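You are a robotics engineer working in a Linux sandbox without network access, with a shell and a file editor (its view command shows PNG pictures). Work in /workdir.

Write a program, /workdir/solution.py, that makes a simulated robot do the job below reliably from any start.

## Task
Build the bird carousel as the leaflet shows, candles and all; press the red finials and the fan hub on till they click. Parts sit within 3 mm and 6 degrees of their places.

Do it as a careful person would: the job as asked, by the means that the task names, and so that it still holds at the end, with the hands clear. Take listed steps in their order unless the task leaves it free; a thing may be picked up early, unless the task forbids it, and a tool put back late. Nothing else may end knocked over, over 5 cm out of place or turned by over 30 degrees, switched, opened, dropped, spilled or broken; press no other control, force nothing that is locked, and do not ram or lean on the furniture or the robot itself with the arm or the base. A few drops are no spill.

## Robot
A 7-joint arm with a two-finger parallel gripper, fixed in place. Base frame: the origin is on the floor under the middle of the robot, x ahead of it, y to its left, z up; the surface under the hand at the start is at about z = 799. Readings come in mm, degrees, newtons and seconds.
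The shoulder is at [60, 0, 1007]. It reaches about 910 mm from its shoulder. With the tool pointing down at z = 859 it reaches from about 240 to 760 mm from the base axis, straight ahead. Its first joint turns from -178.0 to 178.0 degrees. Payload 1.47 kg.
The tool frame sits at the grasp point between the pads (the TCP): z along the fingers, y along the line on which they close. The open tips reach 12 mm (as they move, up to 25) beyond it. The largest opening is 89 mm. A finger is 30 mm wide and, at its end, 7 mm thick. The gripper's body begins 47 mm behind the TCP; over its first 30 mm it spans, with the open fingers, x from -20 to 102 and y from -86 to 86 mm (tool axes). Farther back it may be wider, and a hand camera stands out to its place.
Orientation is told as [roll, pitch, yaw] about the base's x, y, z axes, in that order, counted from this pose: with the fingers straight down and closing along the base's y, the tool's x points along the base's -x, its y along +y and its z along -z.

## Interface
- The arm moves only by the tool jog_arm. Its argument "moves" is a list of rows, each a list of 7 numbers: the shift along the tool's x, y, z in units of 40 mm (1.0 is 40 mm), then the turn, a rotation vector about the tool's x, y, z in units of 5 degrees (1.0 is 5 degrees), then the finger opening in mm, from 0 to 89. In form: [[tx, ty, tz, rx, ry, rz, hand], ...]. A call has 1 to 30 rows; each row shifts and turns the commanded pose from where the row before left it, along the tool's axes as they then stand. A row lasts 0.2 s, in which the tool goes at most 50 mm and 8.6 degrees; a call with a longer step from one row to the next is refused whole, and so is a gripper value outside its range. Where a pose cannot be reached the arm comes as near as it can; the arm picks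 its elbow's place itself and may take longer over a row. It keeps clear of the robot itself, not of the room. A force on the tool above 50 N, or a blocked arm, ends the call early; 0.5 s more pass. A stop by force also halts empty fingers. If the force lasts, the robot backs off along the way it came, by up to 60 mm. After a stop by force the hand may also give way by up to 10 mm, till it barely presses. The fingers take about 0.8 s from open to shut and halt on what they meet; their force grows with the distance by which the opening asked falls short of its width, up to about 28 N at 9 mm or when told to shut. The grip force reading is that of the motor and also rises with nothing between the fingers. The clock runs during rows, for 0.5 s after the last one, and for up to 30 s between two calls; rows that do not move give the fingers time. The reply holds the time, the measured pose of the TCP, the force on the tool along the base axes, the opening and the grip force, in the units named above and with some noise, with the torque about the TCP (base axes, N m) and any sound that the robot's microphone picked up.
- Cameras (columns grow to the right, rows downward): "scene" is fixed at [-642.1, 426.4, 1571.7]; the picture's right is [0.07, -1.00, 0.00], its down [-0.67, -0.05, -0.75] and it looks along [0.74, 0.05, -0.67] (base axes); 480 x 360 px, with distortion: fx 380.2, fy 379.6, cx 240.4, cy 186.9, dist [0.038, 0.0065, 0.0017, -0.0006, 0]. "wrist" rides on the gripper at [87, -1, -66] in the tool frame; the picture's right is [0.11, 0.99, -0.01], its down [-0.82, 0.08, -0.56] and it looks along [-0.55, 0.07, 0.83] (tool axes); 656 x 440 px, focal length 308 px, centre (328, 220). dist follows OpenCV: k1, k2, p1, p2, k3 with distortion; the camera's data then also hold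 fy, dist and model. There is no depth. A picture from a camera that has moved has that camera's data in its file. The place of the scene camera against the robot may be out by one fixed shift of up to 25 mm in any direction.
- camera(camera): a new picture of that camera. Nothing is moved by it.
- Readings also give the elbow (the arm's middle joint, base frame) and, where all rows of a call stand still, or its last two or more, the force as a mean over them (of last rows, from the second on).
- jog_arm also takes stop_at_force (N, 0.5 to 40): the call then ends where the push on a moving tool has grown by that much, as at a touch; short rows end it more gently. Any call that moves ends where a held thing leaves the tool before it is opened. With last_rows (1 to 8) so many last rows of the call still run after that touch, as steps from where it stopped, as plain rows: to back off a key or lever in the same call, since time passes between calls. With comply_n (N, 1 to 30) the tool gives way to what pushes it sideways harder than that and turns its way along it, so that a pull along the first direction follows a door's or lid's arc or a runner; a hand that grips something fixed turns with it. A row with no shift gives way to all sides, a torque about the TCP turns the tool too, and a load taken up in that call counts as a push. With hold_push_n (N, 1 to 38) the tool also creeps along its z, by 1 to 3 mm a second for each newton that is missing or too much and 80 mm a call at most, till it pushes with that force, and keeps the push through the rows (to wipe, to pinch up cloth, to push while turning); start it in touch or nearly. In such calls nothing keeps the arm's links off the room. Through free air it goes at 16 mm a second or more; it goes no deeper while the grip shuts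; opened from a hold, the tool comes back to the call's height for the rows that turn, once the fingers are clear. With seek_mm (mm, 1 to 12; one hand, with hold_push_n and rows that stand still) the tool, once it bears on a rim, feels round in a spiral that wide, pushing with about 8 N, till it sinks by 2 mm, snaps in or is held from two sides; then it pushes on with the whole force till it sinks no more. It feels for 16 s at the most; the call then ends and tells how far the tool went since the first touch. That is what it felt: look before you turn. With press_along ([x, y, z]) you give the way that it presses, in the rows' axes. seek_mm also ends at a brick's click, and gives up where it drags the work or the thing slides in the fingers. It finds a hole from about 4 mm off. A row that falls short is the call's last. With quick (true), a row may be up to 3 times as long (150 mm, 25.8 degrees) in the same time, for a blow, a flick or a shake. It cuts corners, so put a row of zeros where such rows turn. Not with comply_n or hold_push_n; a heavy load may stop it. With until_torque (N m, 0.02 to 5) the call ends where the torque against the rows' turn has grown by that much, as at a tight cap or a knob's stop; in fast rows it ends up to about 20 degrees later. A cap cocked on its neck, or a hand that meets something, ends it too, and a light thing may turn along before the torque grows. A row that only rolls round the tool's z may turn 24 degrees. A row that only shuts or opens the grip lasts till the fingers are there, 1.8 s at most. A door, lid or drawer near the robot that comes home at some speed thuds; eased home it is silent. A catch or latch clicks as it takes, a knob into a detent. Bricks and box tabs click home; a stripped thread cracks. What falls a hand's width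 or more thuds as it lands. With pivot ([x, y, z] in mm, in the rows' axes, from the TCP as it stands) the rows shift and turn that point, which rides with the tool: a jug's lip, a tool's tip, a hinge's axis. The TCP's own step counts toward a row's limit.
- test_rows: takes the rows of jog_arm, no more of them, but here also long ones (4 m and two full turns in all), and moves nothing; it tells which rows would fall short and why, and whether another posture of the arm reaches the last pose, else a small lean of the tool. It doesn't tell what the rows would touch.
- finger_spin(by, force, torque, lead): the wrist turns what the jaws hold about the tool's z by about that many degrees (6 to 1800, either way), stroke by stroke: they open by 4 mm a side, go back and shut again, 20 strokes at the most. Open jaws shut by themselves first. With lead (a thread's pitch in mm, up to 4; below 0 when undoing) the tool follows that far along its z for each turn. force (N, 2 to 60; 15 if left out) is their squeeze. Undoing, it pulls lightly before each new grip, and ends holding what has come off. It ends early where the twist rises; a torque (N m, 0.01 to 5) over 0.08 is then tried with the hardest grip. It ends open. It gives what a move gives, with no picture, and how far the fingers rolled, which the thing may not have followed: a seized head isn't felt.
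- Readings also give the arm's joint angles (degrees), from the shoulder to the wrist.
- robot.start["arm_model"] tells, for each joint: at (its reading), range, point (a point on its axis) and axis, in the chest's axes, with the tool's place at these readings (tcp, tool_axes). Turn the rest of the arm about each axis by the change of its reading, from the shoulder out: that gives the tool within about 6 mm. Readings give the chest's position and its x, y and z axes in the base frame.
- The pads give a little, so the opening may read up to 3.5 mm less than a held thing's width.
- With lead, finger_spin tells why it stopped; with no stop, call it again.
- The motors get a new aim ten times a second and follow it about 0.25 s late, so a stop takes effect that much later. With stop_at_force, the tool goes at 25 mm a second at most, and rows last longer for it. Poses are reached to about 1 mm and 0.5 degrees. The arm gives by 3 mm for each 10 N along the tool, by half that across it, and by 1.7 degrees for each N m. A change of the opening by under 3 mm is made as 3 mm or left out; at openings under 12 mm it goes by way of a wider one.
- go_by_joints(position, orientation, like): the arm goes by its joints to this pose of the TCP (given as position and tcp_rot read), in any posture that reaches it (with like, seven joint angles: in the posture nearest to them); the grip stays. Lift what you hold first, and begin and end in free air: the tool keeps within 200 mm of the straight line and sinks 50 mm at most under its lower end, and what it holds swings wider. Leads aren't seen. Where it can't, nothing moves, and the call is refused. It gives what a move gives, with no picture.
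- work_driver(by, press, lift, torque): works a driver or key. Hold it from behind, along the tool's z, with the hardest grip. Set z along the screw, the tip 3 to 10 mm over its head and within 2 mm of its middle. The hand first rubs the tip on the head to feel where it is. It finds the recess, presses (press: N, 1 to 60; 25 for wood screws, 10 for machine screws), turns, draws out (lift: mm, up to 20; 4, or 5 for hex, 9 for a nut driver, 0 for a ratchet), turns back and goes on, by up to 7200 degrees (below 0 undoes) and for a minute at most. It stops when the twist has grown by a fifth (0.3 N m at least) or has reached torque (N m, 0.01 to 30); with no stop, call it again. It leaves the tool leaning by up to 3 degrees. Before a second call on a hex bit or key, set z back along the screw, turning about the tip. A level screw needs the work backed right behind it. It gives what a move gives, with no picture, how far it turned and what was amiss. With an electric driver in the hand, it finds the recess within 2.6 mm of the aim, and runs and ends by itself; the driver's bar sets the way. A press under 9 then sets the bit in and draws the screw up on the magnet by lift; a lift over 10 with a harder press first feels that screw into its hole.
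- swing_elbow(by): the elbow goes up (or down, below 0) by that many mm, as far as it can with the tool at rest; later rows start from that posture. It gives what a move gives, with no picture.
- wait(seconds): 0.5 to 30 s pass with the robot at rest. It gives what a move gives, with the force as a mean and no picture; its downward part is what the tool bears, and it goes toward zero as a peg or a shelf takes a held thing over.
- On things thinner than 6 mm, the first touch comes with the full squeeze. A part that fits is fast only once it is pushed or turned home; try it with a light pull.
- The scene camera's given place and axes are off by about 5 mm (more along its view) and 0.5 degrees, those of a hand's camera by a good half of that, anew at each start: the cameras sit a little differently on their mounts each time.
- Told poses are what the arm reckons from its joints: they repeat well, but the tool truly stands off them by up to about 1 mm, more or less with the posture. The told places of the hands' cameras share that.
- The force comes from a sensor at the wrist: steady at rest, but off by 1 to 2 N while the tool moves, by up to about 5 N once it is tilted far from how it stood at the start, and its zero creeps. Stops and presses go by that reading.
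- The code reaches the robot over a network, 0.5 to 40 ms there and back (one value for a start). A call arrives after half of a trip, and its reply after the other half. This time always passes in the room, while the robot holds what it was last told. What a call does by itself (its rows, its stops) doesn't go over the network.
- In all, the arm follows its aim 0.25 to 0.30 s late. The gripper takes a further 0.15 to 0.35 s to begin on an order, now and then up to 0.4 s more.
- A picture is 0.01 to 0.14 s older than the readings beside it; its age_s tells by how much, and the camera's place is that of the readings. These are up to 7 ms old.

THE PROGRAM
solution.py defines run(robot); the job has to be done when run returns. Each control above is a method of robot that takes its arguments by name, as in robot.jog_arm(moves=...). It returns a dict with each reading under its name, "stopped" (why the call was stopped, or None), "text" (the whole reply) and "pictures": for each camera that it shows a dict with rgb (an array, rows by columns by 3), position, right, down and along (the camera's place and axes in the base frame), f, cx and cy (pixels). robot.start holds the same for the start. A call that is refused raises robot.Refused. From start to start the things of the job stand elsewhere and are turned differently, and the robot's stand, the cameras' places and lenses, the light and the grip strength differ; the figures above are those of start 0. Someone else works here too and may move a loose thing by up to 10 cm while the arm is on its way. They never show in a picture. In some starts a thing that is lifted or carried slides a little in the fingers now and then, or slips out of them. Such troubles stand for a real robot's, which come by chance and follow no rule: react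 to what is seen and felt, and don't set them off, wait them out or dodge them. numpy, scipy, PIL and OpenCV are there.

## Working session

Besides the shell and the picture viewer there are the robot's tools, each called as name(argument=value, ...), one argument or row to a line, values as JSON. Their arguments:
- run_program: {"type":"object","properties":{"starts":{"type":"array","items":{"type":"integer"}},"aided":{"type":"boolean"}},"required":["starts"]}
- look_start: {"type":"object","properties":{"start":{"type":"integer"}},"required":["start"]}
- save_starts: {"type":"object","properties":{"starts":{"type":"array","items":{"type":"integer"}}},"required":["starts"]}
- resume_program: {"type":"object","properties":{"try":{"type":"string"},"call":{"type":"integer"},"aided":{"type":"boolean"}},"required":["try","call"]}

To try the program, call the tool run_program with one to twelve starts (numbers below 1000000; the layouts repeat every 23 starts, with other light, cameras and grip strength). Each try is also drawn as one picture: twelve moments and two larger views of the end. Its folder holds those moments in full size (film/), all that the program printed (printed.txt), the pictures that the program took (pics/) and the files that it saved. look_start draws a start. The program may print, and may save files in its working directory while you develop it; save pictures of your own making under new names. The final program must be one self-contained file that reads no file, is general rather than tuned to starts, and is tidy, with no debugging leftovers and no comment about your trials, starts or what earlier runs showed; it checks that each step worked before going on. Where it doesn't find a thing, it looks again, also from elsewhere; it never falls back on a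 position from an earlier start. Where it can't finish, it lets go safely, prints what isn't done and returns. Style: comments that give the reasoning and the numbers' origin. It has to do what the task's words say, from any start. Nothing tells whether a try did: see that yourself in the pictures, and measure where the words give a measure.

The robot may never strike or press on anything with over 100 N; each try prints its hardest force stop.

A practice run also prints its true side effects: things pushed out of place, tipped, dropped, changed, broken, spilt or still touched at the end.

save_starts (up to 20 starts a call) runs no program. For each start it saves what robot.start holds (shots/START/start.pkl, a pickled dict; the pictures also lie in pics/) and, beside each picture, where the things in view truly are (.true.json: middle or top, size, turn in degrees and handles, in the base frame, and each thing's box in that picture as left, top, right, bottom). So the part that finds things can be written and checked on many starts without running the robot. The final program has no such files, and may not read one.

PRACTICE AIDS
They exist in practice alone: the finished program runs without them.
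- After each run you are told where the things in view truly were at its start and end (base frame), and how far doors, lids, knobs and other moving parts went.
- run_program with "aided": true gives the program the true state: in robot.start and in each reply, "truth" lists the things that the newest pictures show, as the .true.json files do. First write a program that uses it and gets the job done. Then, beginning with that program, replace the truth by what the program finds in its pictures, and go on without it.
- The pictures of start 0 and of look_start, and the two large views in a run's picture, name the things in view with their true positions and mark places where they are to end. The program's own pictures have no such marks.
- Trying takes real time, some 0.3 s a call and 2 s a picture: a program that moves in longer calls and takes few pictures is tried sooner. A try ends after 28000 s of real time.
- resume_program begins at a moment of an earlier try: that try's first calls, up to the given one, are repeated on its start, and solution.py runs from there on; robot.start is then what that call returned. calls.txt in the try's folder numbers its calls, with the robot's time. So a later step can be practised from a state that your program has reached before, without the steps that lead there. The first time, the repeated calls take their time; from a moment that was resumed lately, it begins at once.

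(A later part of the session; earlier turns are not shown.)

```bash
cd /workdir && cp solution.py tmp/solution_057.py; df -h /workdir | tail -1; free -g | head -2
```

```text
/dev/vda        252G   20G   62G  24% /
               total        used        free      shared  buff/cache   available
Mem:               3           0           3           0           0           3
```

run_program(
  starts=[1012,1013,1014,1015,1016,1017],
)

```text
start 1012: the program ran to its end; ended at 1625 s after 1022 calls; force stops 0; side effects: none; picture: runs/057_start1012/film.png
truly, at the start (base frame, mm): carousel turntable middle [662.0, 262.0, 869.0], turned 67.0 degrees; little blue bird middle [595.0, 49.0, 817.0], turned 48.0 degrees; little blue bird middle [497.0, -47.0, 817.0], turned -32.0 degrees; turned pillar middle [495.0, 187.0, 863.0], turned -178.0 degrees; turned pillar middle [525.0, 154.0, 863.0], turned -35.0 degrees; bridge bar middle [371.0, 41.0, 804.0], turned -43.0 degrees; fan vane middle [22.0, 454.0, 819.0], turned 138.0 degrees; fan vane middle [67.0, 504.0, 819.0], turned 138.0 degrees; fan vane middle [112.0, 554.0, 819.0], turned 138.0 degrees; fan vane middle [77.0, 362.0, 814.0], turned 0.0 degrees; fan vane middle [146.0, 434.0, 819.0], turned -42.0 degrees; fan vane middle [223.0, 432.0, 805.0], turned 61.0 degrees; little red candle middle [462.0, 158.0, 830.0], turned -119.0 degrees; little red candle middle [492.0, 124.0, 830.0], turned 21.0 degrees; little red candle middle [521.0, 91.0, 830.0], turned 58.0 degrees; little red candle middle [555.0, 120.0, 830.0], turned 87.0 degrees
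truly, at the end (base frame, mm): carousel turntable middle [257.0, 277.0, 887.0], turned 164.0 degrees; little blue bird middle [264.0, 303.0, 857.0], turned 163.0 degrees; little blue bird middle [249.0, 251.0, 857.0], turned -16.0 degrees; turned pillar middle [200.0, 295.0, 876.0], turned 81.0 degrees; turned pillar middle [314.0, 258.0, 876.0], turned 175.0 degrees; bridge bar middle [257.0, 277.0, 922.0], turned 162.0 degrees; fan vane middle [209.0, 290.0, 964.0], turned 164.0 degrees; fan vane middle [292.0, 311.0, 964.0], turned 44.0 degrees; fan vane middle [269.0, 229.0, 964.0], turned -76.0 degrees; fan vane middle [222.0, 242.0, 964.0], turned -136.0 degrees; fan vane middle [305.0, 263.0, 964.0], turned -16.0 degrees; fan vane middle [245.0, 325.0, 964.0], turned 104.0 degrees; little red candle middle [309.0, 310.0, 843.0], turned 27.0 degrees; little red candle middle [233.0, 334.0, 843.0], turned -101.0 degrees; little red candle middle [280.0, 220.0, 844.0], turned 100.0 degrees; little red candle middle [205.0, 244.0, 843.0], turned -24.0 degrees
Looking again: the hand met something on its way to a vane.
The carousel is built.

start 1013: the program ran to its end; ended at 1843 s after 1101 calls; force stops 0; side effects: carousel finial1 on the floor; picture: runs/057_start1013/film.png
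truly, at the start (base frame, mm): carousel turntable middle [671.0, 99.0, 889.0], turned 132.0 degrees; little blue bird middle [293.0, 238.0, 828.0], turned 157.0 degrees; little blue bird middle [620.0, 288.0, 828.0], turned 114.0 degrees; turned pillar middle [548.0, 263.0, 881.0], turned -9.0 degrees; turned pillar middle [589.0, 230.0, 881.0], turned 151.0 degrees; bridge bar middle [438.0, 103.0, 813.0], turned -43.0 degrees; fan vane middle [30.0, 494.0, 814.0], turned 96.0 degrees; fan vane middle [120.0, 564.0, 830.0], turned 149.0 degrees; fan vane middle [160.0, 631.0, 830.0], turned 149.0 degrees; fan vane middle [403.0, 482.0, 819.0], turned 121.0 degrees; fan vane middle [226.0, 501.0, 830.0], turned -31.0 degrees; fan vane middle [265.0, 569.0, 830.0], turned -31.0 degrees; little red candle middle [516.0, 223.0, 843.0], turned 126.0 degrees; little red candle middle [556.0, 190.0, 843.0], turned 75.0 degrees; little red candle middle [596.0, 157.0, 843.0], turned 47.0 degrees; little red candle middle [629.0, 197.0, 843.0], turned 16.0 degrees
truly, at the end (base frame, mm): carousel turntable middle [328.0, 369.0, 909.0], turned -46.0 degrees; little blue bird middle [306.0, 347.0, 875.0], turned -46.0 degrees; turned pillar middle [279.0, 418.0, 896.0], turned 20.0 degrees; fan vane middle [30.0, 494.0, 814.0], turned 96.0 degrees; fan vane middle [120.0, 564.0, 830.0], turned 149.0 degrees; fan vane middle [160.0, 631.0, 830.0], turned 149.0 degrees; fan vane middle [403.0, 482.0, 819.0], turned 121.0 degrees; fan vane middle [226.0, 501.0, 830.0], turned -31.0 degrees; fan vane middle [265.0, 569.0, 830.0], turned -31.0 degrees; little red candle middle [257.0, 362.0, 858.0], turned -11.0 degrees; little red candle middle [323.0, 297.0, 858.0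], turned 37.0 degrees; carousel leaflet middle [-78.0, 779.0, 933.0], turned -32.0 degrees
Looking again: stopped in row 7: the held thing left the tool; the commanded pose is now the measured one.
Looking again: a finial was not found.
Looking again: a finial was not found.
Looking again: a finial was not found.
Looking again: a finial was not found.
Looking again: a finial was not found.
Looking again: a finial was not found.
Looking again: a finial was not found.
Looking again: stopped in row 5: the arm was blocked (arm near the robot's body); the commanded pose is now the measured one.
Looking again: stopped in row 3: the arm was blocked (arm near the robot's body); the commanded pose is now the measured one.
Looking again: stopped in row 2: the arm was blocked (arm near the robot's body); the commanded pose is now the measured one.
Looking again: stopped in row 2: the arm was blocked (arm near the robot's body); the commanded pose is now the measured one.
Looking again: stopped in row 2: the arm was blocked (arm near the robot's body); the commanded pose is now the measured one.
Looking again: stopped in row 2: the arm was blocked (arm near the robot's body); the commanded pose is now the measured one.
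Looking again: stopped in row 2: the arm was blocked (arm near the robot's body); the commanded pose is now the measured one.
Looking again: stopped in row 2: the arm was blocked (arm near the robot's body); the commanded pose is now the measured one.
Looking again: stopped in row 2: the arm was blocked (arm near the robot's body); the commanded pose is now the measured one.
While clearing up: stopped in row 2: the arm was blocked (arm near the robot's body); the commanded pose is now the measured one.
Not in place: 2 of 2 finial; 1 of 1 hub; 6 of 6 vane.

start 1014: the program ran to its end; ended at 1802 s after 1088 calls; force stops 0; side effects: none; picture: runs/057_start1014/film.png
truly, at the start (base frame, mm): carousel turntable middle [433.0, 293.0, 878.0], turned 84.0 degrees; little blue bird middle [535.0, -19.0, 819.0], turned 148.0 degrees; little blue bird middle [709.0, 286.0, 819.0], turned 33.0 degrees; turned pillar middle [512.0, 259.0, 866.0], turned -30.0 degrees; turned pillar middle [548.0, 230.0, 866.0], turned 67.0 degrees; bridge bar middle [362.0, 197.0, 805.0], turned -76.0 degrees; fan vane middle [24.0, 579.0, 810.0], turned -137.0 degrees; fan vane middle [129.0, 599.0, 820.0], turned 107.0 degrees; fan vane middle [196.0, 619.0, 820.0], turned 107.0 degrees; fan vane middle [93.0, 473.0, 820.0], turned -73.0 degrees; fan vane middle [160.0, 493.0, 820.0], turned -73.0 degrees; fan vane middle [227.0, 513.0, 820.0], turned -73.0 degrees; little red candle middle [482.0, 223.0, 832.0], turned -173.0 degrees; little red candle middle [518.0, 194.0, 832.0], turned -99.0 degrees; little red candle middle [555.0, 164.0, 832.0], turned 167.0 degrees; little red candle middle [584.0, 200.0, 832.0], turned 60.0 degrees
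truly, at the end (base frame, mm): carousel turntable middle [335.0, 406.0, 891.0], turned 3.0 degrees; little blue bird middle [333.0, 434.0, 860.0], turned 179.0 degrees; little blue bird middle [337.0, 378.0, 860.0], turned 2.0 degrees; turned pillar middle [397.0, 406.0, 880.0], turned -167.0 degrees; turned pillar middle [273.0, 408.0, 880.0], turned 54.0 degrees; bridge bar middle [335.0, 407.0, 927.0], turned 179.0 degrees; fan vane middle [386.0, 408.0, 971.0], turned 2.0 degrees; fan vane middle [310.0, 361.0, 971.0], turned -118.0 degrees; fan vane middle [307.0, 450.0, 971.0], turned 122.0 degrees; fan vane middle [359.0, 452.0, 971.0], turned 62.0 degrees; fan vane middle [283.0, 405.0, 971.0], turned -178.0 degrees; fan vane middle [362.0, 363.0, 971.0], turned -58.0 degrees; little red candle middle [375.0, 357.0, 845.0], turned -72.0 degrees; little red candle middle [377.0, 455.0, 845.0], turned 48.0 degrees; little red candle middle [293.0, 358.0, 846.0], turned 136.0 degrees; little red candle middle [295.0, 456.0, 845.0], turned -152.0 degrees
The carousel is built.

start 1015: the program ran to its end; ended at 1215 s after 805 calls; force stops 0; side effects: none; picture: runs/057_start1015/film.png
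truly, at the start (base frame, mm): carousel turntable middle [521.0, 258.0, 894.0], turned 28.0 degrees; little blue bird middle [391.0, 440.0, 828.0], turned 158.0 degrees; little blue bird middle [582.0, -1.0, 828.0], turned -20.0 degrees; turned pillar middle [601.0, 207.0, 881.0], turned 98.0 degrees; turned pillar middle [636.0, 169.0, 881.0], turned -34.0 degrees; bridge bar middle [424.0, 148.0, 813.0], turned -92.0 degrees; fan vane middle [229.0, 264.0, 814.0], turned -64.0 degrees; fan vane middle [140.0, 536.0, 830.0], turned 130.0 degrees; fan vane middle [200.0, 585.0, 830.0], turned 130.0 degrees; fan vane middle [158.0, 392.0, 830.0], turned -50.0 degrees; fan vane middle [218.0, 441.0, 830.0], turned -51.0 degrees; fan vane middle [278.0, 491.0, 830.0], turned -50.0 degrees; little red candle middle [563.0, 173.0, 842.0], turned 108.0 degrees; little red candle middle [598.0, 134.0, 842.0], turned 40.0 degrees; little red candle middle [632.0, 96.0, 842.0], turned 134.0 degrees; little red candle middle [671.0, 131.0, 842.0], turned 18.0 degrees
truly, at the end (base frame, mm): carousel turntable middle [343.0, 317.0, 909.0], turned 140.0 degrees; little blue bird middle [323.0, 293.0, 874.0], turned -41.0 degrees; little blue bird middle [362.0, 341.0, 874.0], turned 139.0 degrees; turned pillar middle [291.0, 363.0, 896.0], turned -40.0 degrees; turned pillar middle [393.0, 272.0, 896.0], turned -176.0 degrees; bridge bar middle [342.0, 318.0, 948.0], turned -42.0 degrees; fan vane middle [333.0, 261.0, 997.0], turned -100.0 degrees; fan vane middle [353.0, 373.0, 997.0], turned 80.0 degrees; fan vane middle [386.0, 280.0, 997.0], turned -40.0 degrees; fan vane middle [396.0, 337.0, 997.0], turned 20.0 degrees; fan vane middle [299.0, 354.0, 997.0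], turned 140.0 degrees; fan vane middle [289.0, 298.0, 997.0], turned -160.0 degrees; little red candle middle [413.0, 327.0, 858.0], turned -83.0 degrees; little red candle middle [345.0, 388.0, 858.0], turned -110.0 degrees; little red candle middle [340.0, 246.0, 858.0], turned 179.0 degrees; little red candle middle [271.0, 307.0, 858.0], turned -131.0 degrees
Looking again: a bird did not stay in its place.
The carousel is built.

start 1016: the program ran to its end; ended at 1542 s after 963 calls; force stops 0; side effects: none; picture: runs/057_start1016/film.png
truly, at the start (base frame, mm): carousel turntable middle [742.0, 261.0, 890.0], turned -107.0 degrees; little blue bird middle [668.0, 39.0, 830.0], turned 119.0 degrees; little blue bird middle [588.0, 318.0, 830.0], turned 80.0 degrees; turned pillar middle [562.0, 233.0, 882.0], turned -73.0 degrees; turned pillar middle [597.0, 195.0, 882.0], turned 122.0 degrees; bridge bar middle [469.0, 131.0, 815.0], turned -76.0 degrees; fan vane middle [22.0, 423.0, 825.0], turned -22.0 degrees; fan vane middle [105.0, 530.0, 832.0], turned 127.0 degrees; fan vane middle [129.0, 594.0, 816.0], turned 15.0 degrees; fan vane middle [255.0, 591.0, 821.0], turned 125.0 degrees; fan vane middle [334.0, 477.0, 816.0], turned 126.0 degrees; fan vane middle [240.0, 479.0, 832.0], turned -53.0 degrees; little red candle middle [524.0, 198.0, 844.0], turned 122.0 degrees; little red candle middle [559.0, 160.0, 844.0], turned -94.0 degrees; little red candle middle [594.0, 122.0, 844.0], turned -72.0 degrees; little red candle middle [632.0, 157.0, 844.0], turned -90.0 degrees
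truly, at the end (base frame, mm): carousel turntable middle [330.0, 342.0, 910.0], turned -51.0 degrees; little blue bird middle [354.0, 361.0, 876.0], turned 129.0 degrees; little blue bird middle [306.0, 322.0, 876.0], turned -51.0 degrees; turned pillar middle [286.0, 395.0, 897.0], turned -148.0 degrees; turned pillar middle [373.0, 289.0, 897.0], turned 138.0 degrees; bridge bar middle [330.0, 342.0, 950.0], turned -51.0 degrees; fan vane middle [366.0, 297.0, 998.0], turned -51.0 degrees; fan vane middle [273.0, 333.0, 998.0], turned -171.0 degrees; fan vane middle [294.0, 386.0, 998.0], turned 129.0 degrees; fan vane middle [309.0, 288.0, 998.0], turned -111.0 degrees; fan vane middle [386.0, 350.0, 998.0], turned 9.0 degrees; fan vane middle [350.0, 395.0, 998.0], turned 69.0 degrees; little red candle middle [342.0, 411.0, 860.0], turned 11.0 degrees; little red candle middle [317.0, 271.0, 859.0], turned -31.0 degrees; little red candle middle [401.0, 341.0, 860.0], turned 14.0 degrees; little red candle middle [259.0, 342.0, 859.0], turned 162.0 degrees
Looking again: stopped in row 27: the held thing left the tool; the commanded pose is now the measured one.
The carousel is built.

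start 1017: the program ran to its end; ended at 1588 s after 981 calls; force stops 0; side effects: none; picture: runs/057_start1017/film.png
truly, at the start (base frame, mm): carousel turntable middle [699.0, 160.0, 877.0], turned 146.0 degrees; little blue bird middle [378.0, 539.0, 816.0], turned -150.0 degrees; little blue bird middle [671.0, 14.0, 816.0], turned 6.0 degrees; turned pillar middle [583.0, 313.0, 869.0], turned 79.0 degrees; turned pillar middle [623.0, 281.0, 869.0], turned -107.0 degrees; bridge bar middle [503.0, 214.0, 801.0], turned -30.0 degrees; fan vane middle [48.0, 503.0, 812.0], turned -25.0 degrees; fan vane middle [119.0, 595.0, 818.0], turned 138.0 degrees; fan vane middle [171.0, 653.0, 818.0], turned 138.0 degrees; fan vane middle [183.0, 427.0, 807.0], turned 58.0 degrees; fan vane middle [210.0, 513.0, 818.0], turned -42.0 degrees; fan vane middle [262.0, 571.0, 818.0], turned -42.0 degrees; little red candle middle [550.0, 272.0, 831.0], turned 110.0 degrees; little red candle middle [591.0, 240.0, 831.0], turned -108.0 degrees; little red candle middle [632.0, 208.0, 831.0], turned 97.0 degrees; little red candle middle [664.0, 249.0, 831.0], turned 58.0 degrees
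truly, at the end (base frame, mm): carousel turntable middle [349.0, 401.0, 897.0], turned -81.0 degrees; little blue bird middle [318.0, 396.0, 863.0], turned -82.0 degrees; little blue bird middle [380.0, 407.0, 863.0], turned 98.0 degrees; turned pillar middle [356.0, 332.0, 884.0], turned 156.0 degrees; turned pillar middle [341.0, 470.0, 884.0], turned -26.0 degrees; bridge bar middle [341.0, 470.0, 937.0], turned 97.0 degrees; fan vane middle [296.0, 423.0, 986.0], turned 158.0 degrees; fan vane middle [303.0, 366.0, 986.0], turned -142.0 degrees; fan vane middle [394.0, 437.0, 986.0], turned 38.0 degrees; fan vane middle [357.0, 344.0, 986.0], turned -82.0 degrees; fan vane middle [341.0, 458.0, 986.0], turned 98.0 degrees; fan vane middle [402.0, 380.0, 986.0], turned -22.0 degrees; little red candle middle [300.0, 349.0, 846.0], turned 74.0 degrees; little red candle middle [408.0, 362.0, 846.0], turned -57.0 degrees; little red candle middle [289.0, 441.0, 846.0], turned -42.0 degrees; little red candle middle [398.0, 453.0, 848.0], turned 121.0 degrees
Looking again: the hand met something on its way to a bridge.
Looking again: a bridge is not where it was.
Looking again: a bridge is not where it was.
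The carousel is built.
```

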